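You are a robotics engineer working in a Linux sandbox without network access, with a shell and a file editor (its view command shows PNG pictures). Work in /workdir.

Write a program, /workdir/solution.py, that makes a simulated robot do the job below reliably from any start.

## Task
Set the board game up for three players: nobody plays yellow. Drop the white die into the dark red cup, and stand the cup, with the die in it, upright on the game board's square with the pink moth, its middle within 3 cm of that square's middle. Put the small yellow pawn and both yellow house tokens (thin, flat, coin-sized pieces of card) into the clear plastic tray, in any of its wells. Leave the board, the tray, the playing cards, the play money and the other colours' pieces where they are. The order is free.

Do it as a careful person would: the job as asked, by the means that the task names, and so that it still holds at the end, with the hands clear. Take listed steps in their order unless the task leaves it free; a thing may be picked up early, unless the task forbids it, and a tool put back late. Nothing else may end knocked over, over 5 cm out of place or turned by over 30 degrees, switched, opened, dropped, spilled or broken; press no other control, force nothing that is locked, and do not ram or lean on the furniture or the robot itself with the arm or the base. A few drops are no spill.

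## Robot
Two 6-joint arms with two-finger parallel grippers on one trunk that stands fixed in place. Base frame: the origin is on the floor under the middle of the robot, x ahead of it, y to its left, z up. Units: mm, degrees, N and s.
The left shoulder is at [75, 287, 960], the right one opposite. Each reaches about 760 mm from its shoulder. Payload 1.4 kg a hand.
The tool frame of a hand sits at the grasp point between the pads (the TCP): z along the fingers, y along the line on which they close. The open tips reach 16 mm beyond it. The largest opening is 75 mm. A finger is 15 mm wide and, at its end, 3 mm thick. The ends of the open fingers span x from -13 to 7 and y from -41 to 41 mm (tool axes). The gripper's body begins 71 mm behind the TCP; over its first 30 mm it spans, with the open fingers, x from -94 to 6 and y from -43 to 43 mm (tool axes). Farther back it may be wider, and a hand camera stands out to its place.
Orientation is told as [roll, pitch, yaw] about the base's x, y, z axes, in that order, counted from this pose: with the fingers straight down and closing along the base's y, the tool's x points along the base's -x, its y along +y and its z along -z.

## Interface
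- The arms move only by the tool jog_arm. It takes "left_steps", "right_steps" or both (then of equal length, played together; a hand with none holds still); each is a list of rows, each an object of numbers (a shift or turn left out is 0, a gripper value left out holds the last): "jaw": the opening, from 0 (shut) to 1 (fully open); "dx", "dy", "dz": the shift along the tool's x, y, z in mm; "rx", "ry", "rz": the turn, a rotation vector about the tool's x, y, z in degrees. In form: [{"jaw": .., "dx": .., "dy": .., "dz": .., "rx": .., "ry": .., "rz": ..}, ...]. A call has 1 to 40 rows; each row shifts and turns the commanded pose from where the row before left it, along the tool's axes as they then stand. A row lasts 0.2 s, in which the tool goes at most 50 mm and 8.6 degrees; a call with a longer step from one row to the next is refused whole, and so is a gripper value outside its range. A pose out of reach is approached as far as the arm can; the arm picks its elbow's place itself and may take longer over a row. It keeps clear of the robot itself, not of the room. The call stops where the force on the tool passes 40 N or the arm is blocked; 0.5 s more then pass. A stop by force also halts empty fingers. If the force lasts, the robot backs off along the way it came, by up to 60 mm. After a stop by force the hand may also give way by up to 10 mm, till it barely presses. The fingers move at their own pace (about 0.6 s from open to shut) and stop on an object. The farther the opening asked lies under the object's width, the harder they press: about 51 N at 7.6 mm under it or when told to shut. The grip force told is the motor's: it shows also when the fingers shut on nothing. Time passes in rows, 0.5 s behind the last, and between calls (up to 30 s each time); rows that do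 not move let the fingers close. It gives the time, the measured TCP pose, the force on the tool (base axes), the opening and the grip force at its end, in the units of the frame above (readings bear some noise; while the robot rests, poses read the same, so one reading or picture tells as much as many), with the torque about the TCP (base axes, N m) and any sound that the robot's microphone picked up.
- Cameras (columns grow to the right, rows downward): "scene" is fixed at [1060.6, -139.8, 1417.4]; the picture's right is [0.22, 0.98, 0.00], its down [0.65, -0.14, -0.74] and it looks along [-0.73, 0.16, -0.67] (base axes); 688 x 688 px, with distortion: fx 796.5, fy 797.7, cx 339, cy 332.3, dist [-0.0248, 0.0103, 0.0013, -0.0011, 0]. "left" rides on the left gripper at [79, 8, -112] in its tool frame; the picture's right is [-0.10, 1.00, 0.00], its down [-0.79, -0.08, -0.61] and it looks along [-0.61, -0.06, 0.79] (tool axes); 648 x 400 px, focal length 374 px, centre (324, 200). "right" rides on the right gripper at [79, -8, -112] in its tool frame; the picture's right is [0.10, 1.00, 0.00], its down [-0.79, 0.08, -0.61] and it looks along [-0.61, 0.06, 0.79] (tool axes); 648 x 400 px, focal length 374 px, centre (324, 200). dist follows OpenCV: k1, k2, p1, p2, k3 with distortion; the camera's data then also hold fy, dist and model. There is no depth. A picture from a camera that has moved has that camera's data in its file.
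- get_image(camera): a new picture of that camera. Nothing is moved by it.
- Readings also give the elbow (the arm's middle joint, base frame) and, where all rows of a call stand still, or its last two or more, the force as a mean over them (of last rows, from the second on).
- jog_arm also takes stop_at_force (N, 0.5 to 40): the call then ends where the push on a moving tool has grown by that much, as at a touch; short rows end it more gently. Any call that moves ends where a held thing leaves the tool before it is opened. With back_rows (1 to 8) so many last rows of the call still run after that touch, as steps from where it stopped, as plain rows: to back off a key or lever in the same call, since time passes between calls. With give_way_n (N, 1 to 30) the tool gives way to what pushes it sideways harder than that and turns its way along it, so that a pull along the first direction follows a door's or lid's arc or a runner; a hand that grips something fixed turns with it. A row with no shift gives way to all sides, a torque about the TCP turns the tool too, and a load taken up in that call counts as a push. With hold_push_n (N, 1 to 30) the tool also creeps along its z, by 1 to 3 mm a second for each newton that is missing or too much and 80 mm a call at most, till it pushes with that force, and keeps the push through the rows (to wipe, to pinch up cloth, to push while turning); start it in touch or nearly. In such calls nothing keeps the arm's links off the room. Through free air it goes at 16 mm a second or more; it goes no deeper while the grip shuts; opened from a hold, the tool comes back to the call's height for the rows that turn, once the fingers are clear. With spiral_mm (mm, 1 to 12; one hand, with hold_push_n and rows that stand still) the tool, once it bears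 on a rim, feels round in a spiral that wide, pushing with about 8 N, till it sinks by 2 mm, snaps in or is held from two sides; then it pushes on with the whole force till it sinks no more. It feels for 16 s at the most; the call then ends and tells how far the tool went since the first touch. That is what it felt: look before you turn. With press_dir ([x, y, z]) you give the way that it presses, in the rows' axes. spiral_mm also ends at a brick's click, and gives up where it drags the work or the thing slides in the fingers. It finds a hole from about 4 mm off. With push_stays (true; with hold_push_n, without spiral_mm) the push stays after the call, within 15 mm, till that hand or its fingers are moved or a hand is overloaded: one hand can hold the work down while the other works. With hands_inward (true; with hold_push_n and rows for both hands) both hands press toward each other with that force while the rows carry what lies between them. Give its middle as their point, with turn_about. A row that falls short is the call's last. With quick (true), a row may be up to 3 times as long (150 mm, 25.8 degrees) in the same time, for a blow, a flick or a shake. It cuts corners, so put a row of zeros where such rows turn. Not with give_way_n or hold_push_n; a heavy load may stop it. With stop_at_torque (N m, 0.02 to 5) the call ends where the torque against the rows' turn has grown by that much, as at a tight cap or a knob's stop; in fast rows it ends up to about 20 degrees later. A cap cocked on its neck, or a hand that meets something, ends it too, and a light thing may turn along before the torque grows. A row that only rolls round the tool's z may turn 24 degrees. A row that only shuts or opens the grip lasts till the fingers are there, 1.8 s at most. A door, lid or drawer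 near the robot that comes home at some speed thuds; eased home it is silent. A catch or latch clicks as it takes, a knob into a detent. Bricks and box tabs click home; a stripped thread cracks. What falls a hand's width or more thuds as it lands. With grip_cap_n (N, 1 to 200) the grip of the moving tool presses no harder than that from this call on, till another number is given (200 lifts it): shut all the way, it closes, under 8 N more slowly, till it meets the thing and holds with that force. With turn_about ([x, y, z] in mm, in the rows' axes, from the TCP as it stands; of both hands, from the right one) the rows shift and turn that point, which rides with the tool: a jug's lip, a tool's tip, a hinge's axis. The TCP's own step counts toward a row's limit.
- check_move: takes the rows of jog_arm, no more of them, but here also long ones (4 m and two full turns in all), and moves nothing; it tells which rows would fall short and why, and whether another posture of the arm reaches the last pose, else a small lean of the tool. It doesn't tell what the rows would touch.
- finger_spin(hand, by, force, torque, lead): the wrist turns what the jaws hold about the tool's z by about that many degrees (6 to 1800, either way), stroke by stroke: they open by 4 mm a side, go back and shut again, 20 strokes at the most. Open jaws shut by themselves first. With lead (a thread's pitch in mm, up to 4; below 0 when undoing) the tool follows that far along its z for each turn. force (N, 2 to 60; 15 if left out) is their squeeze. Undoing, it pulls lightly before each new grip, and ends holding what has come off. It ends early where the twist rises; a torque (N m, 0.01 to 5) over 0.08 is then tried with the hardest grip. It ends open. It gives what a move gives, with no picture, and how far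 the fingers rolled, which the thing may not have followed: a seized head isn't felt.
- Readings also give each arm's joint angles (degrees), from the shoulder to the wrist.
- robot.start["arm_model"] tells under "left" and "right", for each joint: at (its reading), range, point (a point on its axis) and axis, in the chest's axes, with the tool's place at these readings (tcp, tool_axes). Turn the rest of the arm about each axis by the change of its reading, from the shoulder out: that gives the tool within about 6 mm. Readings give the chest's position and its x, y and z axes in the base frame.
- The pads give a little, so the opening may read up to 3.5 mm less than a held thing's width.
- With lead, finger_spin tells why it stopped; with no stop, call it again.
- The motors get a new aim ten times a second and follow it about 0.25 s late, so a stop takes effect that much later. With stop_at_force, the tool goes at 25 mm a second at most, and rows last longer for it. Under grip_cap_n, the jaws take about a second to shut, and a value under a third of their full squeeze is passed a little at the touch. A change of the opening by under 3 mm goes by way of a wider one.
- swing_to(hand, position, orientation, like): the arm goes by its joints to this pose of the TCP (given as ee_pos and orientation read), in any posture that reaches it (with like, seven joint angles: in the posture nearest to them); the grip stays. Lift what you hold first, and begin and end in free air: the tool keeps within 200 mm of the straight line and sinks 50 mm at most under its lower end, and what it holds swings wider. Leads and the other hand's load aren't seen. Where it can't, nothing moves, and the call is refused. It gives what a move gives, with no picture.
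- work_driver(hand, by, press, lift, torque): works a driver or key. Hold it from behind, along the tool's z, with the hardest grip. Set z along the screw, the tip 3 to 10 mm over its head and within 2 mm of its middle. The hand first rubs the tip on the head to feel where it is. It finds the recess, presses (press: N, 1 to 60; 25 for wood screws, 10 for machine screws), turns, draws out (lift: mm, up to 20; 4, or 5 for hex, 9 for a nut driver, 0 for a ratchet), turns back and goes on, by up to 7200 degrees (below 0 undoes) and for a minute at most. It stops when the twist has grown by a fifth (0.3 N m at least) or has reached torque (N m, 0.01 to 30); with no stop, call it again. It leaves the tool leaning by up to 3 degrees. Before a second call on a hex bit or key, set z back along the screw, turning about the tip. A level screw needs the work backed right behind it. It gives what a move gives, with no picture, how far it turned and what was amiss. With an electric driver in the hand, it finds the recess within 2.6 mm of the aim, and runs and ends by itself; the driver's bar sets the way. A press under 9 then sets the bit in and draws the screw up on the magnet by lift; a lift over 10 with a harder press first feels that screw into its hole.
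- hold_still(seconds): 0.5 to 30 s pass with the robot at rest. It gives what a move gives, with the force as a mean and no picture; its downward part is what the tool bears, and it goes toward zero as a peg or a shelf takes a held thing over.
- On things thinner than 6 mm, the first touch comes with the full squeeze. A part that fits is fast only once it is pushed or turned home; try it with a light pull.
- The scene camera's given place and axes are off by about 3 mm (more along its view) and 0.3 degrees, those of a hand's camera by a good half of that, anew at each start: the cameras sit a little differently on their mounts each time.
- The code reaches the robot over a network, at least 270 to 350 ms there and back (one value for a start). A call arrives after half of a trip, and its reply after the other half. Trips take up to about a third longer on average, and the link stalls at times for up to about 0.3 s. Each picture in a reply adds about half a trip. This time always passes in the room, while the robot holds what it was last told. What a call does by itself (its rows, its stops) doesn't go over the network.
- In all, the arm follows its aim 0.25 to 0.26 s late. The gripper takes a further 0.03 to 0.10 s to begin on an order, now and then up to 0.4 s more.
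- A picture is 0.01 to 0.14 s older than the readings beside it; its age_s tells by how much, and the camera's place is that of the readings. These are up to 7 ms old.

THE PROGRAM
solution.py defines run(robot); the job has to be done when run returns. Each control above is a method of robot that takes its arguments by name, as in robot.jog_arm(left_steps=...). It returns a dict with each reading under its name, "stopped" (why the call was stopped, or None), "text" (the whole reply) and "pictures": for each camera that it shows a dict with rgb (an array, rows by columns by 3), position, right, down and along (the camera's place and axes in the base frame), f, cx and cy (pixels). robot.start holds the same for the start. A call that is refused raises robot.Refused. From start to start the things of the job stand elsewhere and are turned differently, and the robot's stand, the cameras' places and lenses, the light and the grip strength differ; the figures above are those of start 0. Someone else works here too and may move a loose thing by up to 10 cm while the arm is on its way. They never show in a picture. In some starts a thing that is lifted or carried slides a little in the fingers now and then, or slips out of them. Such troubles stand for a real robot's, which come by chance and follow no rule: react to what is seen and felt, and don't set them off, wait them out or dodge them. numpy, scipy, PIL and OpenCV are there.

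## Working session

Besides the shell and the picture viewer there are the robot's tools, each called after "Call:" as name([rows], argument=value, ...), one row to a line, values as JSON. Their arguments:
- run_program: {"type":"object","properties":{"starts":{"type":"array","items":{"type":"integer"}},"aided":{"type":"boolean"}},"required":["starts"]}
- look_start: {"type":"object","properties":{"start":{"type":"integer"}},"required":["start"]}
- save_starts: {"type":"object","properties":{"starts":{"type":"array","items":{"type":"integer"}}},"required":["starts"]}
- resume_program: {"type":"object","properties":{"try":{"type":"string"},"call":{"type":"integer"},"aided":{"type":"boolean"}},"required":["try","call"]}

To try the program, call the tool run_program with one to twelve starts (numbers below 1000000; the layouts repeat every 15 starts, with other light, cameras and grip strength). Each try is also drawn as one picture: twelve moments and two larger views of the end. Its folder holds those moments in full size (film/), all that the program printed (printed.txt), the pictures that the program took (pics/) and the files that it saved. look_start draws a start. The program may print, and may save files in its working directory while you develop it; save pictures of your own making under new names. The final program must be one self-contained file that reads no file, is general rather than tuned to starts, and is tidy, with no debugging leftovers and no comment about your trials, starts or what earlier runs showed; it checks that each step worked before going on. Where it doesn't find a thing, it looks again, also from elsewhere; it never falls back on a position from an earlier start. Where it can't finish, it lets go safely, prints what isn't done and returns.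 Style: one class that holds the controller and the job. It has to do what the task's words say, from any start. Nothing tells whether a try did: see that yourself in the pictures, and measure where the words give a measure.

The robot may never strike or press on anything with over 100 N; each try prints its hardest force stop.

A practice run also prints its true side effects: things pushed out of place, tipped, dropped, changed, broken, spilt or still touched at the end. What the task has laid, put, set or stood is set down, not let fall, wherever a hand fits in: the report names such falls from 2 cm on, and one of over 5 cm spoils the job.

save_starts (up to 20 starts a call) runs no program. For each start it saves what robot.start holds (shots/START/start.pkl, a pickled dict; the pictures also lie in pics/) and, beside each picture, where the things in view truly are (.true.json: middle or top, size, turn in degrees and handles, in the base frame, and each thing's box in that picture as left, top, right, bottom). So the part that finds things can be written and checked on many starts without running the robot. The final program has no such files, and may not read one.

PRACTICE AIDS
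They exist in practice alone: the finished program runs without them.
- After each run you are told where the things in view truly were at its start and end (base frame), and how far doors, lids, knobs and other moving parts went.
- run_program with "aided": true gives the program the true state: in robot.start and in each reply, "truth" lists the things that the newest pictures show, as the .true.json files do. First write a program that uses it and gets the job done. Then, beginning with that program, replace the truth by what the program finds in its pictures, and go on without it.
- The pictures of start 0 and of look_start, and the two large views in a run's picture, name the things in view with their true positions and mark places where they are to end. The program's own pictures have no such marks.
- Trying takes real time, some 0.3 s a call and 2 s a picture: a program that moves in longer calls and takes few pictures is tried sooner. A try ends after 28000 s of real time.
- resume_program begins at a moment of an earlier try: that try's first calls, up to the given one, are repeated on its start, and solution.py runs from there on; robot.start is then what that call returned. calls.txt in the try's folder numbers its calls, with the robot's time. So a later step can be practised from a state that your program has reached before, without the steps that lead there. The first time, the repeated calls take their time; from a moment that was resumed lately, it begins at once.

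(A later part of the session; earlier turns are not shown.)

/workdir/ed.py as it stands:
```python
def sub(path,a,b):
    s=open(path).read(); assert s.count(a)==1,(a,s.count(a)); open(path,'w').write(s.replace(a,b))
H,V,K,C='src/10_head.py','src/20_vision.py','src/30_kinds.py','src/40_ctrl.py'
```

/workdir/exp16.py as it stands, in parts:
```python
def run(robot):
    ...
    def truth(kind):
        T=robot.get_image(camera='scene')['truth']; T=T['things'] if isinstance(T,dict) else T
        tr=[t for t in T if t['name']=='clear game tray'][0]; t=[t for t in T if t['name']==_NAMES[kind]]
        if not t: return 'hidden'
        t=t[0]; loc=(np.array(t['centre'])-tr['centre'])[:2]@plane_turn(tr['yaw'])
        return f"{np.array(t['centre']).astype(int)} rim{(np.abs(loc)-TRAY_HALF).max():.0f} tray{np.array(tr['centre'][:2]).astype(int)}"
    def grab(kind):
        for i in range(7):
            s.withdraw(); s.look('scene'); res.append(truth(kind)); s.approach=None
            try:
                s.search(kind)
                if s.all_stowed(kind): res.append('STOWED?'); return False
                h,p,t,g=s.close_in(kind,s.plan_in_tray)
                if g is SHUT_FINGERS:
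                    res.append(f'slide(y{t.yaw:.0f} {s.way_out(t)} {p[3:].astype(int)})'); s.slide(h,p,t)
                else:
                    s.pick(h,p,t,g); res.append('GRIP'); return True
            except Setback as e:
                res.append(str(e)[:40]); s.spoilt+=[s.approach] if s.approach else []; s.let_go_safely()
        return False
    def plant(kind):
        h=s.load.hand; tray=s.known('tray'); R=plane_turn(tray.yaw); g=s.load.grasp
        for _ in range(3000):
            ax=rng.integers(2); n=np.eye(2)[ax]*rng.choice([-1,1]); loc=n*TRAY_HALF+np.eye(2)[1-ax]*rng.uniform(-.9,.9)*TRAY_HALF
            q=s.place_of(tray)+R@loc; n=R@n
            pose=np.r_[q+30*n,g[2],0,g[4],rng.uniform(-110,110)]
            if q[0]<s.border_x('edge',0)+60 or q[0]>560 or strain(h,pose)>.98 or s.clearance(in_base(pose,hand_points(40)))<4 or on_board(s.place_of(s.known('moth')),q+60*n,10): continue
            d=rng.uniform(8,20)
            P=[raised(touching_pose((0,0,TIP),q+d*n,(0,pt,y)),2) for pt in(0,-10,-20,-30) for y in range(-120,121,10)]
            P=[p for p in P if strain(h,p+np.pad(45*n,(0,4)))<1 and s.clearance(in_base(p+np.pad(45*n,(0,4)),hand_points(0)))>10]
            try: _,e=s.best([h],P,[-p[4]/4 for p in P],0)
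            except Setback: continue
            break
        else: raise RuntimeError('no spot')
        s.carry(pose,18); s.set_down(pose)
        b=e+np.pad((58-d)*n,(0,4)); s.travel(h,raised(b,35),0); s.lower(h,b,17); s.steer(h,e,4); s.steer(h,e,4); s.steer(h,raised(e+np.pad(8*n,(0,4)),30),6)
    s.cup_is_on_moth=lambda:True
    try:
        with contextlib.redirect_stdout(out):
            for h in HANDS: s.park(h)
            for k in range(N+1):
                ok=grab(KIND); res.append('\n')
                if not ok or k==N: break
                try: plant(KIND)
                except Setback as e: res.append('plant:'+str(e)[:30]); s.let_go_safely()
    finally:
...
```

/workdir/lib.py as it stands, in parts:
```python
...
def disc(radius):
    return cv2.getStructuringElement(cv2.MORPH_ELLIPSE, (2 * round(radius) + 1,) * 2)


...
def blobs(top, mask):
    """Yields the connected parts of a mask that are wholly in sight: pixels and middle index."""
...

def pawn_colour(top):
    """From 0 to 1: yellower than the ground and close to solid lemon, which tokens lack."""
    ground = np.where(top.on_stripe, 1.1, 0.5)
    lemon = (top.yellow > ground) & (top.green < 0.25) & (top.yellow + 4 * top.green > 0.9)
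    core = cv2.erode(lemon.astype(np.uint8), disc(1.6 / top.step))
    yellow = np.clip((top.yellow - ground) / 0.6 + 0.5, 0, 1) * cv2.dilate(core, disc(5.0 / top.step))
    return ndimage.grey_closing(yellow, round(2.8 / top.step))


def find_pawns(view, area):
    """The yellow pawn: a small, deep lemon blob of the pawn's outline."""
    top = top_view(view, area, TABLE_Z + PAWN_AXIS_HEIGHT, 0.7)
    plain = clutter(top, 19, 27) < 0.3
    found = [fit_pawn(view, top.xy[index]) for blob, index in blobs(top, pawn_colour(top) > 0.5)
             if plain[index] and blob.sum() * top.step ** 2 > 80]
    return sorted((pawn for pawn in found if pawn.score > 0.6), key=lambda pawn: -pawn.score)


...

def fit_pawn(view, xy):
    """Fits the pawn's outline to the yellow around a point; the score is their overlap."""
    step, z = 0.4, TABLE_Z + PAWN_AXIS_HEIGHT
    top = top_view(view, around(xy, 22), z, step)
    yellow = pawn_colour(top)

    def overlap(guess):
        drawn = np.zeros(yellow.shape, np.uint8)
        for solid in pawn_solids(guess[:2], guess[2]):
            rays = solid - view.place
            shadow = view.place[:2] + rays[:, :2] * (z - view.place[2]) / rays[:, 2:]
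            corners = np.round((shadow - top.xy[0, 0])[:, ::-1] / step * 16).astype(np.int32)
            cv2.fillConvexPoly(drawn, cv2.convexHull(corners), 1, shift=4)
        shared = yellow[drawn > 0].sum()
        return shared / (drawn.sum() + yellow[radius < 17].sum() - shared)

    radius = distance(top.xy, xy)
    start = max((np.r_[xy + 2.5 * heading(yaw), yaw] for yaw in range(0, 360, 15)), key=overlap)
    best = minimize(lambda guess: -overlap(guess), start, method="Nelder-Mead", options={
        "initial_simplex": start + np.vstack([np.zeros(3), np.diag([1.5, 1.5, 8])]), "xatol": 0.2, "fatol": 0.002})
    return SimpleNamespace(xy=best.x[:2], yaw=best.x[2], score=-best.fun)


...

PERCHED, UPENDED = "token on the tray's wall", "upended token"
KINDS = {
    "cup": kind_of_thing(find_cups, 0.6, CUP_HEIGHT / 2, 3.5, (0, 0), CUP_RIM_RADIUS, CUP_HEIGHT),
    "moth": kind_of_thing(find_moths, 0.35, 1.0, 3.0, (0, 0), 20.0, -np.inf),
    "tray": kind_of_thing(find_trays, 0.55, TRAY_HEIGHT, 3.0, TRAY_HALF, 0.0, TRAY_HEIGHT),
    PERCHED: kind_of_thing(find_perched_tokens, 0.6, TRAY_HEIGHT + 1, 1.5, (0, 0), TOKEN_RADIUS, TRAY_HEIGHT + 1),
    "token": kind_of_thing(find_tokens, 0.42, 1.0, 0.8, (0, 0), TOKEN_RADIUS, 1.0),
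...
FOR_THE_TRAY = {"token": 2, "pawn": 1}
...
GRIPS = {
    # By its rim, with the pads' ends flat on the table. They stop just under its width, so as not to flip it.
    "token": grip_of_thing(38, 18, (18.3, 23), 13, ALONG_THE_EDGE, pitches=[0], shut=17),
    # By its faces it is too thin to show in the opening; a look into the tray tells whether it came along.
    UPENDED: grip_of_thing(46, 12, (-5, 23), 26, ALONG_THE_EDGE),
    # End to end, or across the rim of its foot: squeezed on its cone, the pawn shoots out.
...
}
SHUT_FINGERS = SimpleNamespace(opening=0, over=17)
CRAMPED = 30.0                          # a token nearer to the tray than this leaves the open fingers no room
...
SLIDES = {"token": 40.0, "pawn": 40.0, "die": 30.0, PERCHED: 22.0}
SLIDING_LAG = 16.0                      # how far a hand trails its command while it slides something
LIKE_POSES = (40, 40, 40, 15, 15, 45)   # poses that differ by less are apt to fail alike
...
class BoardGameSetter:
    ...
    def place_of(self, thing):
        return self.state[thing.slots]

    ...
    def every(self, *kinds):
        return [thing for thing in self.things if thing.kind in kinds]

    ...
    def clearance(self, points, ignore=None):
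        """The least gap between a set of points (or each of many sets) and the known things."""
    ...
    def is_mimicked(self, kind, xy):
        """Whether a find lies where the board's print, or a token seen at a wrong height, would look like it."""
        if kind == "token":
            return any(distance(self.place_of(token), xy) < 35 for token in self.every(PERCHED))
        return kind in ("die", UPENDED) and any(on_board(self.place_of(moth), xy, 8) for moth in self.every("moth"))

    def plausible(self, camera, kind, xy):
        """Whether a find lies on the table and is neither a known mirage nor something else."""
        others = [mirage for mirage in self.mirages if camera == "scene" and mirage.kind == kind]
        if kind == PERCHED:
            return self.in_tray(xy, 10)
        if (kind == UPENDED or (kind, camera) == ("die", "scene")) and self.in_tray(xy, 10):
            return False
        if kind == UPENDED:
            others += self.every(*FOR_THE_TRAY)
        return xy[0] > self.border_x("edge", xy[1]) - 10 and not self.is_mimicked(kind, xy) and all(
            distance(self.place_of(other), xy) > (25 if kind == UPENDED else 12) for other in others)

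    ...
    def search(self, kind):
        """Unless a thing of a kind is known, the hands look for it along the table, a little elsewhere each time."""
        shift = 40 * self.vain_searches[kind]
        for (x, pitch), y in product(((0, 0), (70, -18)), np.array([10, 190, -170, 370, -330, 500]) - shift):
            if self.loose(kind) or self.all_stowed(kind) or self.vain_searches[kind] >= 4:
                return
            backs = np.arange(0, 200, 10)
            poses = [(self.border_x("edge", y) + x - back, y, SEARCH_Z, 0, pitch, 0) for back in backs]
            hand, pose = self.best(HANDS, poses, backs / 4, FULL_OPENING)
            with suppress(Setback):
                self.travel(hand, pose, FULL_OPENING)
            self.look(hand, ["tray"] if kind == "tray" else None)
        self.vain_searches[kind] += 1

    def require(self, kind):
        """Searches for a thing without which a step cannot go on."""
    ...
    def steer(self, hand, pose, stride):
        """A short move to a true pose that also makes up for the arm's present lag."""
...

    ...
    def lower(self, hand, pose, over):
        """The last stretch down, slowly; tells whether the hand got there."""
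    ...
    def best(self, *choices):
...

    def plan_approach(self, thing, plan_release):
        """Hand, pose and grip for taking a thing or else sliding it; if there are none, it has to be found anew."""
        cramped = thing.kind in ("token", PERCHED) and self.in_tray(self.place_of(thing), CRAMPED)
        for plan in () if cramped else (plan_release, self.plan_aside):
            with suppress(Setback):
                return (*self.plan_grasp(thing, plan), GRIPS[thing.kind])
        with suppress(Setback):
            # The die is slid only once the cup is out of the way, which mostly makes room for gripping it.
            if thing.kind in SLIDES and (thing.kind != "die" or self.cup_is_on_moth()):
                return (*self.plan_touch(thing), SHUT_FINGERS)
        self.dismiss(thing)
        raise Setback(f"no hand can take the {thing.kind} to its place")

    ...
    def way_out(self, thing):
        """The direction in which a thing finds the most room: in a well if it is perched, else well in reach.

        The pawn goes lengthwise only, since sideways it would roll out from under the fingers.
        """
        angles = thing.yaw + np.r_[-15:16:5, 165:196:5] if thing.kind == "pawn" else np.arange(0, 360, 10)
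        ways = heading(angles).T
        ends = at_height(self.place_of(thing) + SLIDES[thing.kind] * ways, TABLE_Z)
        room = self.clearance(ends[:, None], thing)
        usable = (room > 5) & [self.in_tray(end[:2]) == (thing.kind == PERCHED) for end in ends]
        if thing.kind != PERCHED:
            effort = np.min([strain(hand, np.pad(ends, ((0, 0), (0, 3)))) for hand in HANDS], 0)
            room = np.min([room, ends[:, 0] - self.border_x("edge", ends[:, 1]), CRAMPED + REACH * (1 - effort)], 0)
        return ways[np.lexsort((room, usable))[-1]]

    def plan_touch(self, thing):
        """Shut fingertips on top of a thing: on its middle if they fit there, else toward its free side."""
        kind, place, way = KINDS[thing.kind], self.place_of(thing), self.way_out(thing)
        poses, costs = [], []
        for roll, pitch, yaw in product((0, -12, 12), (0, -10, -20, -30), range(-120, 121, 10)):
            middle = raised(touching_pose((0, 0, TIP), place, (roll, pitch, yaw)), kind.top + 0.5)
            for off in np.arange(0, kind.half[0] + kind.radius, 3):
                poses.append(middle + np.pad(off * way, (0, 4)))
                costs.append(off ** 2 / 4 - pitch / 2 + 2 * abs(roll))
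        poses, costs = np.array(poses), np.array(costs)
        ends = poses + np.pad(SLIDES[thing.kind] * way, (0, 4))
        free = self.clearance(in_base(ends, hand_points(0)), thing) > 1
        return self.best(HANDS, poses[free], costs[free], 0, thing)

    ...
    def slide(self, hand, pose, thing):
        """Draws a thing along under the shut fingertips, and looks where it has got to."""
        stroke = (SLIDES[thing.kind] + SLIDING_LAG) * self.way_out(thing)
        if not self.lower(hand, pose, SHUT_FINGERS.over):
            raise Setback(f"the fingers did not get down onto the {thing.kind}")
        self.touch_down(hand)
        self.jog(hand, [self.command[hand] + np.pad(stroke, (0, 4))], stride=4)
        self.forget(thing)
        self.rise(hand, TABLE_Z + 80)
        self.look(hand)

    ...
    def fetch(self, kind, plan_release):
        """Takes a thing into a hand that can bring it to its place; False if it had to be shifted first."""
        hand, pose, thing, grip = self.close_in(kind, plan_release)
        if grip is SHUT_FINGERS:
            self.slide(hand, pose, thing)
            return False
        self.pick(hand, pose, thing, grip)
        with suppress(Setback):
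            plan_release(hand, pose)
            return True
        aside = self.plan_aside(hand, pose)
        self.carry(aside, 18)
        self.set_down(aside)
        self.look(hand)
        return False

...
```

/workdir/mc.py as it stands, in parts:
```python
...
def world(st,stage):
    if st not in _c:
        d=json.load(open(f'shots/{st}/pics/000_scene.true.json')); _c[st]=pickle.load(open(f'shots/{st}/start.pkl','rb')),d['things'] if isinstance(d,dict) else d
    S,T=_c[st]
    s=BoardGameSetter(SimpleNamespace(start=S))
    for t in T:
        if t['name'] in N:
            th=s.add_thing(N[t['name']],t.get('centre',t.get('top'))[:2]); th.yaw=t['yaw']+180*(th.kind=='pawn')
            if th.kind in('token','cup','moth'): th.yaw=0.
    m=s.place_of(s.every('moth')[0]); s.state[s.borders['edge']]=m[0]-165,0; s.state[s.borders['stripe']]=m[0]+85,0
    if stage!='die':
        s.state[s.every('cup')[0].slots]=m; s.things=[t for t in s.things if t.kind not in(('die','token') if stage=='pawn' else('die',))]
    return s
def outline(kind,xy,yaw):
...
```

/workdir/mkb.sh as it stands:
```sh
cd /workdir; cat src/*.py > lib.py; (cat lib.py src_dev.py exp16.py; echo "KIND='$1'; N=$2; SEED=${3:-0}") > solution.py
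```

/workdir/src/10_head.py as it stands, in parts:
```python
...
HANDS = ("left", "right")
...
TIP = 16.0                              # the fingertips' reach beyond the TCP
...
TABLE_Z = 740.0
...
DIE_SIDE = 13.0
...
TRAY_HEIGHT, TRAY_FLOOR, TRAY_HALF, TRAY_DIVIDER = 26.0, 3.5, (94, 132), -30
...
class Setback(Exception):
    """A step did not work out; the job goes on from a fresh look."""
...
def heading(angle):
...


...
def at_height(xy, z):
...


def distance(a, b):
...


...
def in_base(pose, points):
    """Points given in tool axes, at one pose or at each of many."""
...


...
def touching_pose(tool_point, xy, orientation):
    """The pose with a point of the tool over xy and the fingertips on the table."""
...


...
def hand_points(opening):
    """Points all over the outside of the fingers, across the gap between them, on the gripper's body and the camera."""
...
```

View /workdir/v/m.png

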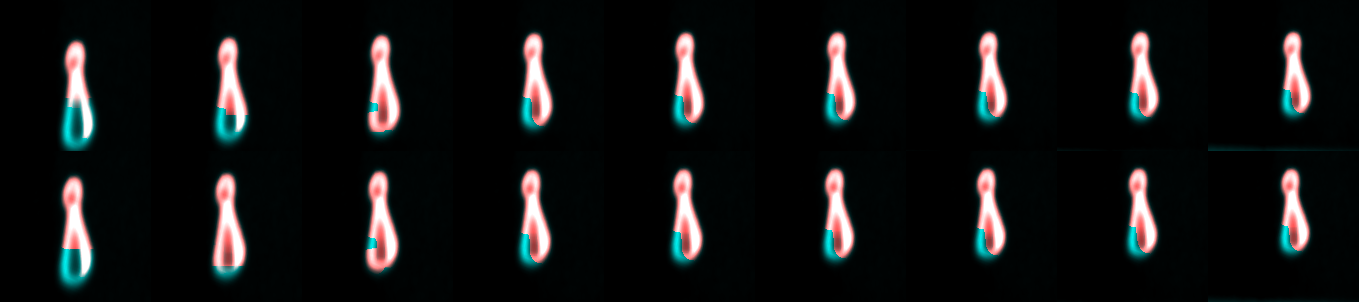

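```bash
cd /workdir && python - <<'E'
from ed import *
sub(V,'''def pawn_colour(top):
    """From 0 to 1: yellower than the ground and close to solid lemon, which tokens lack."""''','''def pawn_colour(top, reach=5.0):
    """From 0 to 1: yellower than the ground and within some reach of solid lemon, which tokens lack."""''')
sub(V,"cv2.dilate(core, disc(5.0 / top.step))","cv2.dilate(core, disc(reach / top.step))")
sub(V,'''    """The yellow pawn: a small, deep lemon blob of the pawn's outline."""''','''    """The yellow pawn: a small, deep lemon blob of the pawn's outline, which gloss or the tray may pale in part."""''')
sub(V,'''    found = [fit_pawn(view, top.xy[index]) for blob, index in blobs(top, pawn_colour(top) > 0.5)
''','''    found = [max((fit_pawn(view, top.xy[index], reach) for reach in (5, 12)), key=lambda pawn: pawn.score)
             for blob, index in blobs(top, pawn_colour(top) > 0.5)
''')
sub(V,"def fit_pawn(view, xy):","def fit_pawn(view, xy, reach):")
sub(V,"    yellow = pawn_colour(top)\n","    yellow = pawn_colour(top, reach)\n")
sub(K,'''

PERCHED, UPENDED =''','''

def slide_of_thing(length, height, opening=0, over=17):
    """How far a thing is drawn along under the fingertips, the height at which they bear on it,
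    their opening, and the height from which they begin to sink."""
    return SimpleNamespace(length=length, height=height, opening=opening, over=over)


PERCHED, UPENDED =''')
s=open(K).read(); a=s.index('SHUT_FINGERS = '); b=s.index('SLIDING_LAG')
s=s[:a]+'''# A thing is slid to where it can be gripped, or off the tray's wall into a well.
SLIDES = {
    "token": slide_of_thing(40, 1),
    PERCHED: slide_of_thing(22, TRAY_HEIGHT + 1),
    "pawn": slide_of_thing(40, 7, opening=6, over=35),
    "die": slide_of_thing(30, DIE_SIDE, over=25),
}
CRAMPED = 30.0                          # a token nearer to the tray than this leaves the open fingers no room
'''+s[b:]; open(K,'w').write(s)
sub(C,"return (*self.plan_touch(thing), SHUT_FINGERS)","return (*self.plan_touch(thing), SLIDES[thing.kind])")
sub(C,"self.place_of(thing) + SLIDES[thing.kind] * ways","self.place_of(thing) + SLIDES[thing.kind].length * ways")
sub(C,'''        """Shut fingertips on top of a thing: on its middle if they fit there, else toward its free side."""
        kind, place, way = KINDS[thing.kind], self.place_of(thing), self.way_out(thing)
''','''        """The fingertips on top of a thing: on its middle if they fit there, else toward its free side."""
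        kind, slide, way = KINDS[thing.kind], SLIDES[thing.kind], self.way_out(thing)
''')
sub(C,"touching_pose((0, 0, TIP), place, (roll, pitch, yaw)), kind.top + 0.5)","touching_pose((0, 0, TIP), self.place_of(thing), (roll, pitch, yaw)), slide.height + 0.5)")
sub(C,'''np.pad(SLIDES[thing.kind] * way, (0, 4))
        free = self.clearance(in_base(ends, hand_points(0)), thing) > 1
        return self.best(HANDS, poses[free], costs[free], 0, thing)''','''np.pad(slide.length * way, (0, 4))
        free = self.clearance(in_base(ends, hand_points(slide.opening)), thing) > 1
        return self.best(HANDS, poses[free], costs[free], slide.opening, thing)''')
sub(C,'''        """Draws a thing along under the shut fingertips, and looks where it has got to."""
        stroke = (SLIDES[thing.kind] + SLIDING_LAG) * self.way_out(thing)
        if not self.lower(hand, pose, SHUT_FINGERS.over):''','''        """Draws a thing along under the fingertips, and looks where it has got to."""
        stroke = (SLIDES[thing.kind].length + SLIDING_LAG) * self.way_out(thing)
        if not self.lower(hand, pose, SLIDES[thing.kind].over):''')
sub(C,"        if grip is SHUT_FINGERS:","        if grip is SLIDES.get(thing.kind):")
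sub(C,'''        """Unless a thing of a kind is known, the hands look for it along the table, a little elsewhere each time."""
''','''        """Unless a thing of a kind is known, the hands look for it along the table, a little elsewhere each time.

        If they find none, what was taken for a mirage is believed again.
        """
''')
sub(C,'''        self.vain_searches[kind] += 1
''','''        self.vain_searches[kind] += 1
        self.mirages = [mirage for mirage in self.mirages if mirage.kind != kind]
''')
X='exp16.py'
sub(X,"if g is SHUT_FINGERS:","if g is SLIDES.get(kind):")
sub(X,"res.append('GRIP'); return True","res.append('GRIP'+truth('tray')[:9]); return True")
sub(X,"            try: _,e=s.best","            if not P: continue\n            try: _,e=s.best")
sub(X,"else: raise RuntimeError('no spot')","else: raise Setback('no spot')")
sub(X,"    s.cup_is_on_moth=lambda:True\n","    s.cup_is_on_moth=lambda:True; GRIPS[KIND].pitch=-24\n")
sub(X,"d=rng.uniform(8,20)","d=rng.uniform(12,22)")
E
sh mkb.sh pawn 4 && python -c "import solution"; export OMP_NUM_THREADS=1; (python mc.py pawn 60 > a.txt 2>&1 &) ; python mc.py die 80; sleep 35; cat a.txt
```

```text
die 675 Counter({'grip': 539, 'none': 136}) tmax 0.018095731735229492
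-8 -4 {('grip', 'tray'): 7, ('grip', '-'): 17, ('none', '-'): 8}
-4 0 {('none', '-'): 9, ('grip', 'tray'): 4, ('grip', '-'): 8, ('none', 'tray'): 1}
0 5 {('none', 'tray'): 43, ('none', '-'): 19, ('grip', '-'): 14, ('grip', 'tray'): 5}
5 10 {('grip', 'tray'): 12, ('none', 'tray'): 17, ('none', '-'): 9, ('grip', '-'): 19}
10 15 {('grip', '-'): 35, ('grip', 'tray'): 16, ('none', '-'): 5, ('none', 'tray'): 8}
15 25 {('grip', 'tray'): 53, ('grip', '-'): 55, ('none', '-'): 6, ('none', 'tray'): 4}
25 999 {('grip', '-'): 216, ('none', '-'): 7, ('grip', 'tray'): 78}
```

Call:
run_program(starts=[182,183,186,188,189,190], aided=true)

```text
start 182: the program ran to its end; ended at 147 s after 72 calls; force stops 0; side effects: none; picture: runs/060_start182/film.png
truly, at the start (base frame, mm): die middle [371.0, 4.0, 746.0], turned -86.0 degrees; dice cup middle [363.0, -83.0, 778.0], turned 0.0 degrees; pink moth square top [495.0, -219.0, 741.0], turned -90.0 degrees; yellow pawn middle [375.0, 53.0, 745.0], turned -90.0 degrees; clear game tray middle [543.0, 106.0, 753.0], turned 159.0 degrees; yellow house token middle [375.0, 177.0, 740.0], turned -112.0 degrees; yellow house token middle [378.0, 275.0, 740.0], turned -34.0 degrees; yellow-backed silver whale card middle [403.0, -247.0, 746.0]; yellow-backed white egret card middle [403.0, -247.0, 745.0]; yellow-backed golden moth card middle [400.0, -247.0, 744.0]; yellow-backed red crane card middle [402.0, -248.0, 745.0]; yellow-backed night moth card middle [399.0, -247.0, 743.0]; yellow-backed sand crab card middle [397.0, -249.0, 742.0]; yellow-backed speckled hen card middle [401.0, -250.0, 744.0]; yellow-backed purple crab card middle [393.0, -249.0, 740.0]; yellow-backed turtle card middle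 [395.0, -251.0, 741.0]
truly, at the end (base frame, mm): die middle [371.0, 4.0, 746.0], turned -86.0 degrees; dice cup middle [363.0, -83.0, 778.0], turned 0.0 degrees; pink moth square top [495.0, -219.0, 741.0], turned -90.0 degrees; yellow pawn middle [454.0, 6.0, 745.0], turned 62.0 degrees; clear game tray middle [544.0, 115.0, 753.0], turned 157.0 degrees; yellow house token middle [375.0, 177.0, 740.0], turned -112.0 degrees; yellow house token middle [378.0, 275.0, 740.0], turned -34.0 degrees; yellow-backed silver whale card middle [403.0, -247.0, 746.0]; yellow-backed golden moth card middle [400.0, -247.0, 744.0]; yellow-backed white egret card middle [403.0, -247.0, 745.0]; yellow-backed night moth card middle [399.0, -247.0, 743.0]; yellow-backed red crane card middle [402.0, -248.0, 745.0]; yellow-backed sand crab card middle [397.0, -249.0, 742.0]; yellow-backed purple crab card middle [393.0, -249.0, 740.0]; yellow-backed speckled hen card middle [401.0, -250.0, 744.0]; yellow-backed turtle card middle [395.0, -251.0, 741.0]
[375  53 745] rim44 tray[543 106] | GRIP[543 106  | 
 | [454   6 745] rim4 tray[544 115] | no hand can take the pawn to its place | [454   6 745] rim4 tray[544 115] | no hand can take the pawn to its place | [454   6 745] rim4 tray[544 115] | no hand can take the pawn to its place | [454   6 745] rim4 tray[544 115] | no hand can take the pawn to its place | [454   6 745] rim4 tray[544 115] | no hand can take the pawn to its place | [454   6 745] rim4 tray[544 115] | no hand can take the pawn to its place | [454   6 745] rim4 tray[544 115] | no hand can take the pawn to its place |

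start 183: the program ran to its end; ended at 137 s after 74 calls; force stops 0; side effects: none; picture: runs/060_start183/film.png
truly, at the start (base frame, mm): die middle [383.0, -22.0, 746.0], turned 19.0 degrees; dice cup middle [365.0, -142.0, 778.0], turned 155.0 degrees; pink moth square top [495.0, -218.0, 741.0], turned -90.0 degrees; yellow pawn middle [375.0, 53.0, 745.0], turned -90.0 degrees; clear game tray middle [562.0, 87.0, 753.0], turned -1.0 degrees; yellow house token middle [406.0, 180.0, 740.0], turned -148.0 degrees; yellow house token middle [400.0, 359.0, 740.0], turned -128.0 degrees; yellow-backed silver whale card middle [403.0, -246.0, 746.0]; yellow-backed golden moth card middle [401.0, -247.0, 744.0]; yellow-backed night moth card middle [400.0, -247.0, 743.0]; yellow-backed red crane card middle [403.0, -248.0, 745.0]; yellow-backed sand crab card middle [398.0, -249.0, 742.0]; yellow-backed purple crab card middle [394.0, -249.0, 740.0]; yellow-backed turtle card middle [396.0, -251.0, 741.0]; yellow-backed speckled hen card middle [402.0, -250.0, 744.0]; yellow-backed starfish card middle [407.0, -253.0, 742.0]
truly, at the end (base frame, mm): die middle [383.0, -22.0, 746.0], turned 19.0 degrees; dice cup middle [365.0, -142.0, 778.0], turned 155.0 degrees; pink moth square top [495.0, -218.0, 741.0], turned -90.0 degrees; yellow pawn middle [469.0, 30.0, 745.0], turned 174.0 degrees; clear game tray middle [567.0, 87.0, 753.0], turned 0.0 degrees; yellow house token middle [406.0, 180.0, 740.0], turned -148.0 degrees; yellow house token middle [400.0, 359.0, 740.0], turned -128.0 degrees; yellow-backed silver whale card middle [403.0, -246.0, 746.0]; yellow-backed golden moth card middle [401.0, -247.0, 744.0]; yellow-backed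 night moth card middle [400.0, -247.0, 743.0]; yellow-backed red crane card middle [403.0, -248.0, 745.0]; yellow-backed sand crab card middle [398.0, -249.0, 742.0]; yellow-backed purple crab card middle [394.0, -249.0, 740.0]; yellow-backed speckled hen card middle [402.0, -250.0, 744.0]; yellow-backed turtle card middle [396.0, -251.0, 741.0]; yellow-backed starfish card middle [407.0, -253.0, 742.0]
[375  53 745] rim92 tray[562  87] | GRIP[562  87  | 
 | [469  30 745] rim4 tray[567  87] | no hand can take the pawn to its place | [469  30 745] rim4 tray[567  87] | no hand can take the pawn to its place | [469  30 745] rim4 tray[567  87] | no hand can take the pawn to its place | [469  30 745] rim4 tray[567  87] | no hand can take the pawn to its place | [469  30 745] rim4 tray[567  87] | no hand can take the pawn to its place | [469  30 745] rim4 tray[567  87] | no hand can take the pawn to its place | [469  30 745] rim4 tray[567  87] | no hand can take the pawn to its place |

start 186: the program ran to its end; ended at 647 s after 314 calls; force stops 0; side effects: yellow pawn is still touched; picture: runs/060_start186/film.png
truly, at the start (base frame, mm): die middle [408.0, 30.0, 746.0], turned 131.0 degrees; dice cup middle [416.0, -109.0, 778.0], turned 149.0 degrees; pink moth square top [545.0, -169.0, 741.0], turned -90.0 degrees; yellow pawn middle [425.0, 103.0, 745.0], turned -90.0 degrees; clear game tray middle [576.0, 232.0, 753.0], turned -1.0 degrees; yellow house token middle [393.0, 76.0, 740.0], turned 171.0 degrees; yellow house token middle [447.0, 354.0, 740.0], turned 124.0 degrees; yellow-backed purple crab card middle [443.0, -199.0, 740.0]; yellow-backed golden moth card middle [450.0, -197.0, 744.0]; yellow-backed sand crab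 card middle [447.0, -199.0, 742.0]; yellow-backed night moth card middle [449.0, -197.0, 743.0]; yellow-backed silver whale card middle [453.0, -197.0, 746.0]; yellow-backed turtle card middle [445.0, -201.0, 741.0]; yellow-backed white egret card middle [453.0, -197.0, 745.0]; yellow-backed red crane card middle [452.0, -198.0, 745.0]; yellow-backed speckled hen card middle [451.0, -200.0, 744.0]
truly, at the end (base frame, mm): die middle [408.0, 30.0, 746.0], turned 131.0 degrees; dice cup middle [416.0, -109.0, 778.0], turned 149.0 degrees; pink moth square top [545.0, -169.0, 741.0], turned -90.0 degrees; yellow pawn middle [455.0, 362.0, 757.0], turned -53.0 degrees; clear game tray middle [592.0, 216.0, 753.0], turned 1.0 degrees; yellow house token middle [393.0, 76.0, 740.0], turned 171.0 degrees; yellow house token middle [416.0, 338.0, 740.0], turned -29.0 degrees; blue-backed golden carp card middle [454.0, -302.0, 746.0]; blue-backed squid card middle [450.0, -307.0, 741.0]; blue-backed pink moth card middle [449.0, -297.0, 740.0]; blue-backed yellow fish card middle [453.0, -309.0, 742.0]; blue-backed golden pheasant card middle [457.0, -303.0, 745.0]; blue-backed blue whale card middle [452.0, -293.0, 741.0]; blue-backed red beetle card middle [455.0, -307.0, 743.0]; blue-backed green carp card middle [457.0, -298.0, 745.0]; blue-backed brown snail card middle [457.0, -306.0, 744.0]
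truly, parts that move: game box lid turns from 0 (shut) to 150 (open) degrees: -0 at the start, -0 to -0 on the way, -0 at the end
[425 103 745] rim55 tray[576 232] | GRIP[576 232  | 
 | [471 147 745] rim10 tray[576 232] | slide(y88 [-0.3 -1. ] [  0 -10 -90]) | [457 113 745] rim23 tray[576 232] | GRIP[576 232  | 
 | [479 281 745] rim6 tray[578 232] | slide(y82 [-0.4 -0.9] [-12   0  90]) | the fingers did not get down onto the pa | [479 281 745] rim14 tray[587 230] | slide(y83 [-0.4 -0.9] [  0 -30   0]) | [504 374 745] rim12 tray[588 230] | GRIP[588 230  | 
 | [546 356 745] rim8 tray[588 217] | slide(y9 [-1.   0.1] [ 0  0 90]) | [526 366 745] rim19 tray[588 217] | GRIP[588 217  | 
 | [483 315 745] rim8 tray[588 217] | slide(y103 [-0.1  1. ] [  0   0 -90]) | [484 326 745] rim12 tray[592 216] | slide(y100 [-0.1  1. ] [  0   0 -90]) | [485 326 745] rim11 tray[592 216] | slide(y96 [-0.1  1. ] [  0   0 -90]) | [459 364 746] rim36 tray[592 216] | GRIP[592 216  |

start 188: the program ran to its end; ended at 176 s after 89 calls; force stops 0; side effects: none; picture: runs/060_start188/film.png
truly, at the start (base frame, mm): die middle [398.0, 15.0, 746.0], turned 83.0 degrees; dice cup middle [417.0, -80.0, 778.0], turned 65.0 degrees; pink moth square top [545.0, -168.0, 741.0], turned -90.0 degrees; yellow pawn middle [425.0, 103.0, 745.0], turned -90.0 degrees; clear game tray middle [619.0, 164.0, 753.0], turned -19.0 degrees; yellow house token middle [426.0, 334.0, 740.0], turned -93.0 degrees; yellow house token middle [503.0, 399.0, 740.0], turned 13.0 degrees; yellow-backed purple crab card middle [444.0, -199.0, 740.0]; yellow-backed golden moth card middle [451.0, -197.0, 744.0]; yellow-backed sand crab card middle [448.0, -199.0, 742.0]; yellow-backed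 night moth card middle [450.0, -197.0, 743.0]; yellow-backed silver whale card middle [453.0, -196.0, 746.0]; yellow-backed turtle card middle [446.0, -201.0, 741.0]; yellow-backed red crane card middle [453.0, -198.0, 745.0]; yellow-backed speckled hen card middle [452.0, -200.0, 744.0]; yellow-backed starfish card middle [457.0, -203.0, 742.0]
truly, at the end (base frame, mm): die middle [398.0, 15.0, 746.0], turned 83.0 degrees; dice cup middle [417.0, -80.0, 778.0], turned 65.0 degrees; pink moth square top [545.0, -168.0, 741.0], turned -90.0 degrees; yellow pawn middle [517.0, 153.0, 745.0], turned -145.0 degrees; clear game tray middle [630.0, 159.0, 753.0], turned -16.0 degrees; yellow house token middle [426.0, 334.0, 740.0], turned -93.0 degrees; yellow house token middle [503.0, 399.0, 740.0], turned 13.0 degrees; blue-backed golden carp card middle [455.0, -302.0, 746.0]; blue-backed squid card middle [451.0, -307.0, 741.0]; blue-backed pink moth card middle [450.0, -297.0, 740.0]; blue-backed yellow fish card middle [454.0, -309.0, 742.0]; blue-backed blue whale card middle [453.0, -293.0, 741.0]; blue-backed golden pheasant card middle [457.0, -303.0, 745.0]; blue-backed green carp card middle [458.0, -298.0, 745.0]; blue-backed brown snail card middle [458.0, -306.0, 744.0]; blue-backed green snail card middle [456.0, -292.0, 742.0]
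[425 103 745] rim70 tray[619 164] | GRIP[619 164  | 
 | [517 153 745] rim13 tray[630 159] | no hand can take the pawn to its place | [517 153 745] rim13 tray[630 159] | no hand can take the pawn to its place | [517 153 745] rim13 tray[630 159] | no hand can take the pawn to its place | [517 153 745] rim13 tray[630 159] | no hand can take the pawn to its place | [517 153 745] rim13 tray[630 159] | no hand can take the pawn to its place | [517 153 745] rim13 tray[630 159] | no hand can take the pawn to its place | [517 153 745] rim13 tray[630 159] | no hand can take the pawn to its place |

start 189: the program ran to its end; ended at 669 s after 313 calls; force stops 0; side effects: game tray was pushed out of place; board was pushed out of place; yellow pawn is still touched; picture: runs/060_start189/film.png
truly, at the start (base frame, mm): die middle [373.0, 34.0, 746.0], turned 127.0 degrees; dice cup middle [400.0, -86.0, 778.0], turned 66.0 degrees; pink moth square top [495.0, -169.0, 741.0], turned -90.0 degrees; yellow pawn middle [375.0, 103.0, 745.0], turned -90.0 degrees; clear game tray middle [568.0, 180.0, 753.0], turned 175.0 degrees; yellow house token middle [394.0, 333.0, 740.0], turned 99.0 degrees; yellow house token middle [401.0, 214.0, 740.0], turned 69.0 degrees; yellow-backed silver whale card middle [403.0, -197.0, 746.0]; yellow-backed golden moth card middle [400.0, -197.0, 744.0]; yellow-backed night moth card middle [399.0, -197.0, 743.0]; yellow-backed red crane card middle [402.0, -198.0, 745.0]; yellow-backed sand crab card middle [397.0, -199.0, 742.0]; yellow-backed purple crab card middle [393.0, -199.0, 740.0]; yellow-backed turtle card middle [395.0, -201.0, 741.0]; yellow-backed speckled hen card middle [401.0, -200.0, 744.0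]; yellow-backed starfish card middle [406.0, -203.0, 742.0]
truly, at the end (base frame, mm): die middle [373.0, 34.0, 746.0], turned 127.0 degrees; dice cup middle [400.0, -86.0, 778.0], turned 66.0 degrees; pink moth square top [503.0, -231.0, 741.0], turned -85.0 degrees; yellow pawn middle [508.0, 165.0, 754.0], turned -166.0 degrees; clear game tray middle [579.0, 25.0, 753.0], turned -175.0 degrees; yellow house token middle [394.0, 333.0, 740.0], turned 99.0 degrees; yellow house token middle [401.0, 214.0, 740.0], turned 69.0 degrees; blue-backed golden carp card middle [404.0, -302.0, 746.0]; blue-backed squid card middle [400.0, -307.0, 741.0]; blue-backed pink moth card middle [399.0, -297.0, 740.0]; blue-backed golden pheasant card middle [407.0, -303.0, 745.0]; blue-backed yellow fish card middle [403.0, -309.0, 742.0]; blue-backed red beetle card middle [405.0, -307.0, 743.0]; blue-backed blue whale card middle [402.0, -293.0, 741.0]; blue-backed green carp card middle [407.0, -298.0, 745.0]; blue-backed brown snail card middle [407.0, -306.0, 744.0]
[375 103 745] rim92 tray[568 180] | GRIP[568 180  | 
 | [561 287 745] rim5 tray[570 149] | a move ended early: stopped in row 6 (le | [556 287 745] rim6 tray[570 147] | no pawn is in sight | [556 287 745] rim6 tray[570 147] | slide(y186 [-1.   0.2] [  0 -30 -10]) | the fingers did not get down onto the pa | [551 287 745] rim6 tray[570 147] | slide(y186 [-1.   0.2] [  0 -30 -10]) | [514 290 745] rim8 tray[570 145] | slide(y175 [-0.9  0.3] [ 0  0 90]) | [506 298 745] rim16 tray[570 144] | slide(y211 [-1.  -0.3] [ 0  0 90]) | [405 258 745] rim75 tray[568 140] | GRIP[568 140  | 
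 | [544 232 745] rim7 tray[571  93] | no hand can take the pawn to its place | [544 232 745] rim7 tray[571  93] | slide(y201 [0.8 0.6] [  0 -20   0]) | [582 244 745] rim24 tray[572  88] | GRIP[572  88  | 
 | [506 206 745] rim4 tray[576  71] | slide(y190 [-1.   0.1] [ 0  0 90]) | the fingers did not get down onto the pa | [506 206 745] rim5 tray[575  71] | slide(y188 [-1.   0.1] [  0 -30 -90]) | [486 211 745] rim13 tray[575  69] | GRIP[575  69  | 
 | [511 164 745] rim12 tray[579  25] | no pawn is in sight | [511 164 745] rim12 tray[579  25] | GRIP[579  25  |

start 190: the program ran to its end; ended at 409 s after 198 calls; force stops 0; side effects: yellow pawn is still touched; picture: runs/060_start190/film.png
truly, at the start (base frame, mm): die middle [431.0, 24.0, 746.0], turned 47.0 degrees; dice cup middle [432.0, -68.0, 778.0], turned 123.0 degrees; pink moth square top [545.0, -169.0, 741.0], turned -90.0 degrees; yellow pawn middle [425.0, 103.0, 745.0], turned -90.0 degrees; clear game tray middle [601.0, 94.0, 753.0], turned 4.0 degrees; yellow house token middle [410.0, 147.0, 740.0], turned 94.0 degrees; yellow house token middle [457.0, 400.0, 740.0], turned -156.0 degrees; yellow-backed golden moth card middle [450.0, -197.0, 744.0]; yellow-backed purple crab card middle [443.0, -199.0, 740.0]; yellow-backed night moth card middle [449.0, -197.0, 743.0]; yellow-backed silver whale card middle [453.0, -197.0, 746.0]; yellow-backed sand crab card middle [447.0, -199.0, 742.0]; yellow-backed white egret card middle [453.0, -197.0, 745.0]; yellow-backed turtle card middle [445.0, -201.0, 741.0]; yellow-backed red crane card middle [452.0, -198.0, 745.0]; yellow-backed speckled hen card middle [451.0, -200.0, 744.0]
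truly, at the end (base frame, mm): die middle [431.0, 24.0, 746.0], turned 47.0 degrees; dice cup middle [432.0, -68.0, 778.0], turned 123.0 degrees; pink moth square top [545.0, -169.0, 741.0], turned -90.0 degrees; yellow pawn middle [542.0, 258.0, 757.0], turned 136.0 degrees; clear game tray middle [605.0, 92.0, 753.0], turned 3.0 degrees; yellow house token middle [410.0, 147.0, 740.0], turned 94.0 degrees; yellow house token middle [457.0, 400.0, 740.0], turned -156.0 degrees; blue-backed golden carp card middle [454.0, -302.0, 746.0]; blue-backed squid card middle [450.0, -307.0, 741.0]; blue-backed pink moth card middle [449.0, -297.0, 740.0]; blue-backed yellow fish card middle [453.0, -309.0, 742.0]; blue-backed golden pheasant card middle [457.0, -303.0, 745.0]; blue-backed blue whale card middle [452.0, -293.0, 741.0]; blue-backed red beetle card middle [455.0, -307.0, 743.0]; blue-backed brown snail card middle [457.0, -306.0, 744.0]; blue-backed green carp card middle [457.0, -298.0, 745.0]
[425 103 745] rim81 tray[601  94] | GRIP[601  94  | 
 | [491 176 745] rim10 tray[601  94] | GRIP[605  92  | 
 | [528 232 745] rim12 tray[605  92] | slide(y184 [-1.   0.2] [ 0  0 90]) | [511 239 745] rim20 tray[605  92] | GRIP[605  92  | 
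 | [541 229 745] rim8 tray[605  92] | slide(y169 [-0.9  0.4] [ 0  0 90]) | [517 247 745] rim27 tray[605  92] | GRIP[605  92  | 
 | [548 247 745] rim26 tray[605  92] | slide(y77 [-0.  1.] [  0   0 100]) | [546 256 745] rim35 tray[605  92] | GRIP[605  92  |
```

```bash
cd /workdir && cat a.txt; for s in 182 183 188; do grep -A1 'scene t' runs/060_start$s/dev.txt | grep tray | tail -1 | grep -oE '(tray|pawn)\[[^|]*' | cut -c1-60; done; grep -B6 -A3 STOP runs/060_start189/dev.txt | cut -c1-200
cat > mc3.py <<'E'
from mc import *
import re
np.set_printoptions(precision=1,suppress=True,linewidth=200)
for st in (182,183,188):
    L=[l for l in open(f'runs/060_start{st}/dev.txt') if 'tray[' in l and 'pawn[' in l][-1]
    s=world(st%15,'pawn')
    for k in('tray','pawn'):
        m=re.search(k+r'\[([^\]]*)\](-?\d+)',L); t=s.every(k)[0]; s.state[t.slots]=[float(x) for x in m[1].split()]; t.yaw=float(m[2])
    print(st,s.place_of(t),t.yaw,s.way_out(t),s.clearance(at_height(s.place_of(t),740)[None],t),end=' ')
    try: t0=time.time(); print(s.plan_touch(t),time.time()-t0)
    except Setback as e: print(e)
E
python mc3.py
```

```text
pawn 531 Counter({'grip': 455, 'other': 73, 'none': 3}) tmax 0.22835707664489746
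-8 -4 {}
-4 0 {}
0 5 {('other', 'tray'): 58, ('grip', 'tray'): 6, ('none', 'tray'): 3}
5 10 {('other', 'tray'): 11, ('grip', 'tray'): 11}
10 15 {('grip', 'tray'): 22, ('other', 'tray'): 3}
15 25 {('grip', 'tray'): 48}
25 999 {('grip', 'tray'): 76, ('grip', '-'): 292, ('other', '-'): 1}
tray[545. 115.]157 s0.78 e[ 0.6 -0.5] 
tray[568.  85.]-1 s0.79 e[ 1.3 -1.6] 
tray[645. 157.]343 s0.78 e[15.2 -1.9] 
182 [454.   7.] 342.0 [-1.   0.1] 1.6598208834457466 no clear pose is in reach
183 [371.  45.] 89.0 [0.3 1. ] 97.39482805759678 ('left', array([371. ,  45. , 763.5,   0. ,   0. ,   0. ])) 0.22405123710632324
188 [424. 103.] 89.0 [0.3 1. ] 74.29853912237749 ('left', array([424. , 103. , 763.5,   0. ,   0. ,  30. ])) 0.1993236541748047
```

```bash
cd /workdir && for s in 183 188; do  grep -oE '^\[[0-9]+ [a-z]+|(tray|pawn|moth)\[[^|u]*' runs/060_start$s/dev.txt | head -30 | tr '\n' ' ' | sed 's/\[\([0-9]* [sl]\)/\n[\1/g'; echo; done; grep -n -B3 -A1 'scene t=1[01]' runs/060_start189/dev.txt | cut -c1-170 | head -20
```

```text
[1 scene moth[ 490. -228.] s0.57 e[-4.9 -9.8]  tray[563.  78.]359 s0.80 e[ 1.3 -8.6]  pawn[371.  45.]89 s0.79 e[-3.6 -7.8]    
[2 left pawn[375.  51.]90 s0.86 e[ 0.2 -2. ]  
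[3 left pawn[378.  52.]90 s0.89 e[ 2.7 -1.4]  
[4 scene moth[ 494. -221.] s1.00 e[-1.1 -2.5]  tray[568.  84.]-1 s0.80 e[ 0.6 -2.7]  
[5 left pawn[470.  30.]86 s0.81 e[ 1.3 -0.2]    
[6 scene moth[ 494. -220.] s1.00 e[-0.7 -1.5]  tray[568.  85.]-1 s0.80 e[ 0.9 -2.2]  
[7 left pawn[470.  29.]85 s0.83 e[ 1.2 -0.6]    
[8 scene moth[ 494. -219.] s1.00 e[-0.6 -1.4]  tray[568.  85.]-1 s0.79 e[ 1.  -2.1]  
[9 left pawn[470.  30.]84 s0.83 e[ 1.2 -0.4]    
[10 scene moth[ 495. -219.] s1.00 e[-0.5 -1.1]  tray[568.  85.]-1 s0.80 e[ 1.1 -2. ]  
[11 left pawn[470.  30.]84 s0.82 e[ 1.1 -0. ]    
[12 scene moth[ 495. -219.] s1.00 e[-0.3 -0.8]  

[1 scene moth[ 542. -170.] s0.60 e[-3. -2.]  tray[623. 164.]341 s0.80 e[3.5 0.4]  pawn[424. 103.]89 s0.78 e[-0.8 -0.5]  
[2 left pawn[422. 104.]91 s0.87 e[-2.6  0.8]  
[3 left pawn[427. 103.]91 s0.90 e[2.  0.3]  
[4 scene moth[ 544. -168.] s1.00 e[-1.3 -0.5]  tray[645. 157.]343 s0.78 e[15.5 -1.7]  
[5 left 
[6 left pawn[519. 153.]121 s0.84 e[ 1.5 -0.2]    
[7 scene moth[ 543. -169.] s1.00 e[-1.7 -0.8]  tray[645. 157.]343 s0.79 e[15.2 -1.9]  
[8 left 
[9 left pawn[518. 152.]122 s0.84 e[ 1.4 -0.5]    
[10 scene moth[ 543. -169.] s1.00 e[-1.9 -0.8]  tray[645. 157.]343 s0.78 e[15.2 -1.9]  
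[11 left 
[12 left pawn[518. 153.]122 s0.85 e[ 1.3 -0.2]    
[13 scene moth[ 543. -169.] s1.00 e[-1.9 -0.8]  tray[645. 157.]343 s0.79 e[15.2 -2. ]  
[14 left 
```

```bash
cd /workdir && grep -c upended runs/060_start188/dev.txt; grep -A1 '^\[6 ' runs/060_start188/dev.txt; python - <<'E'
from ed import *
sub(C,'''        kind, slide, way = KINDS[thing.kind], SLIDES[thing.kind], self.way_out(thing)
''','''        kind, slide, place = KINDS[thing.kind], SLIDES[thing.kind], self.place_of(thing)
        sides = heading(np.arange(0, 360, 10)).T
        free_side = sides[self.clearance(at_height(place + 20 * sides, TABLE_Z)[:, None], thing).argmax()]
''')
sub(C,"touching_pose((0, 0, TIP), self.place_of(thing), (roll, pitch, yaw)), slide.height + 0.5)","touching_pose((0, 0, TIP), place, (roll, pitch, yaw)), slide.height + 0.5)")
sub(C,'''np.arange(0, kind.half[0] + kind.radius, 3):
                poses.append(middle + np.pad(off * way, (0, 4)))''','''np.arange(0, min(kind.half) + kind.radius, 3):
                poses.append(middle + np.pad(off * free_side, (0, 4)))''')
sub(C,"np.pad(slide.length * way, (0, 4))\n        free = ","np.pad(slide.length * self.way_out(thing), (0, 4))\n        clear = ")
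sub(C,"poses[free], costs[free]","poses[clear], costs[clear]")
sub(C,'''        """Whether a find lies where the board's print, or a token seen at a wrong height, would look like it."""
        if kind == "token":
            return any(distance(self.place_of(token), xy) < 35 for token in self.every(PERCHED))
''','''        """Whether a find lies where the board's print, or a known yellow piece, would look like it."""
        if kind == "token":
            return any(distance(self.place_of(token), xy) < 35 for token in self.every(PERCHED))
        if kind == UPENDED and any(distance(self.place_of(piece), xy) < 25 for piece in self.every(*FOR_THE_TRAY)):
            return True
''')
sub(C,'''        others = [mirage for mirage in self.mirages if camera == "scene" and mirage.kind == kind]
''','''        mirages = [mirage for mirage in self.mirages if camera == "scene" and mirage.kind == kind]
''')
sub(C,'''        if kind == UPENDED:
            others += self.every(*FOR_THE_TRAY)
''','')
sub(C,"distance(self.place_of(other), xy) > (25 if kind == UPENDED else 12) for other in others)","distance(self.place_of(mirage), xy) > (25 if kind == UPENDED else 12) for mirage in mirages)")
sub('mc.py',"    if stage!='die':","    s.cup_is_on_moth=lambda:True\n    if stage!='die':")
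sub('exp16.py',"s.steer(h,e,4); s.steer(h,e,4); s.steer","s.steer(h,e,4); s.steer")
E
sh mkb.sh pawn 2 && python -c "import solution"; export OMP_NUM_THREADS=1; (python mc.py pawn 60 > a.txt 2>&1 &) ; python mc.py die 80 | head -1; python mc.py token 50 | head -1; head -1 a.txt
```

```text
21
[6 left t=81.1] [379. 189. 921.   1.   1.   0.]
     token[505. 400.] s0.84 e[2.4 0.6] | token[428. 335.] s0.93 e[1.9 1.1] | die[399.  15.]85 s0.85 e[0.7 0.4] | pawn[519. 153.]121 s0.84 e[ 1.5 -0.2]   unseen: ['cup', 'moth', 'tray', 'upended token'] 1.0s
die 675 Counter({'grip': 539, 'other': 135, 'none': 1}) tmax 0.21404099464416504
token 465 Counter({'grip': 359, 'other': 105, 'none': 1}) tmax 0.24690985679626465
pawn 531 Counter({'grip': 455, 'other': 64, 'none': 12}) tmax 0.20690035820007324
```

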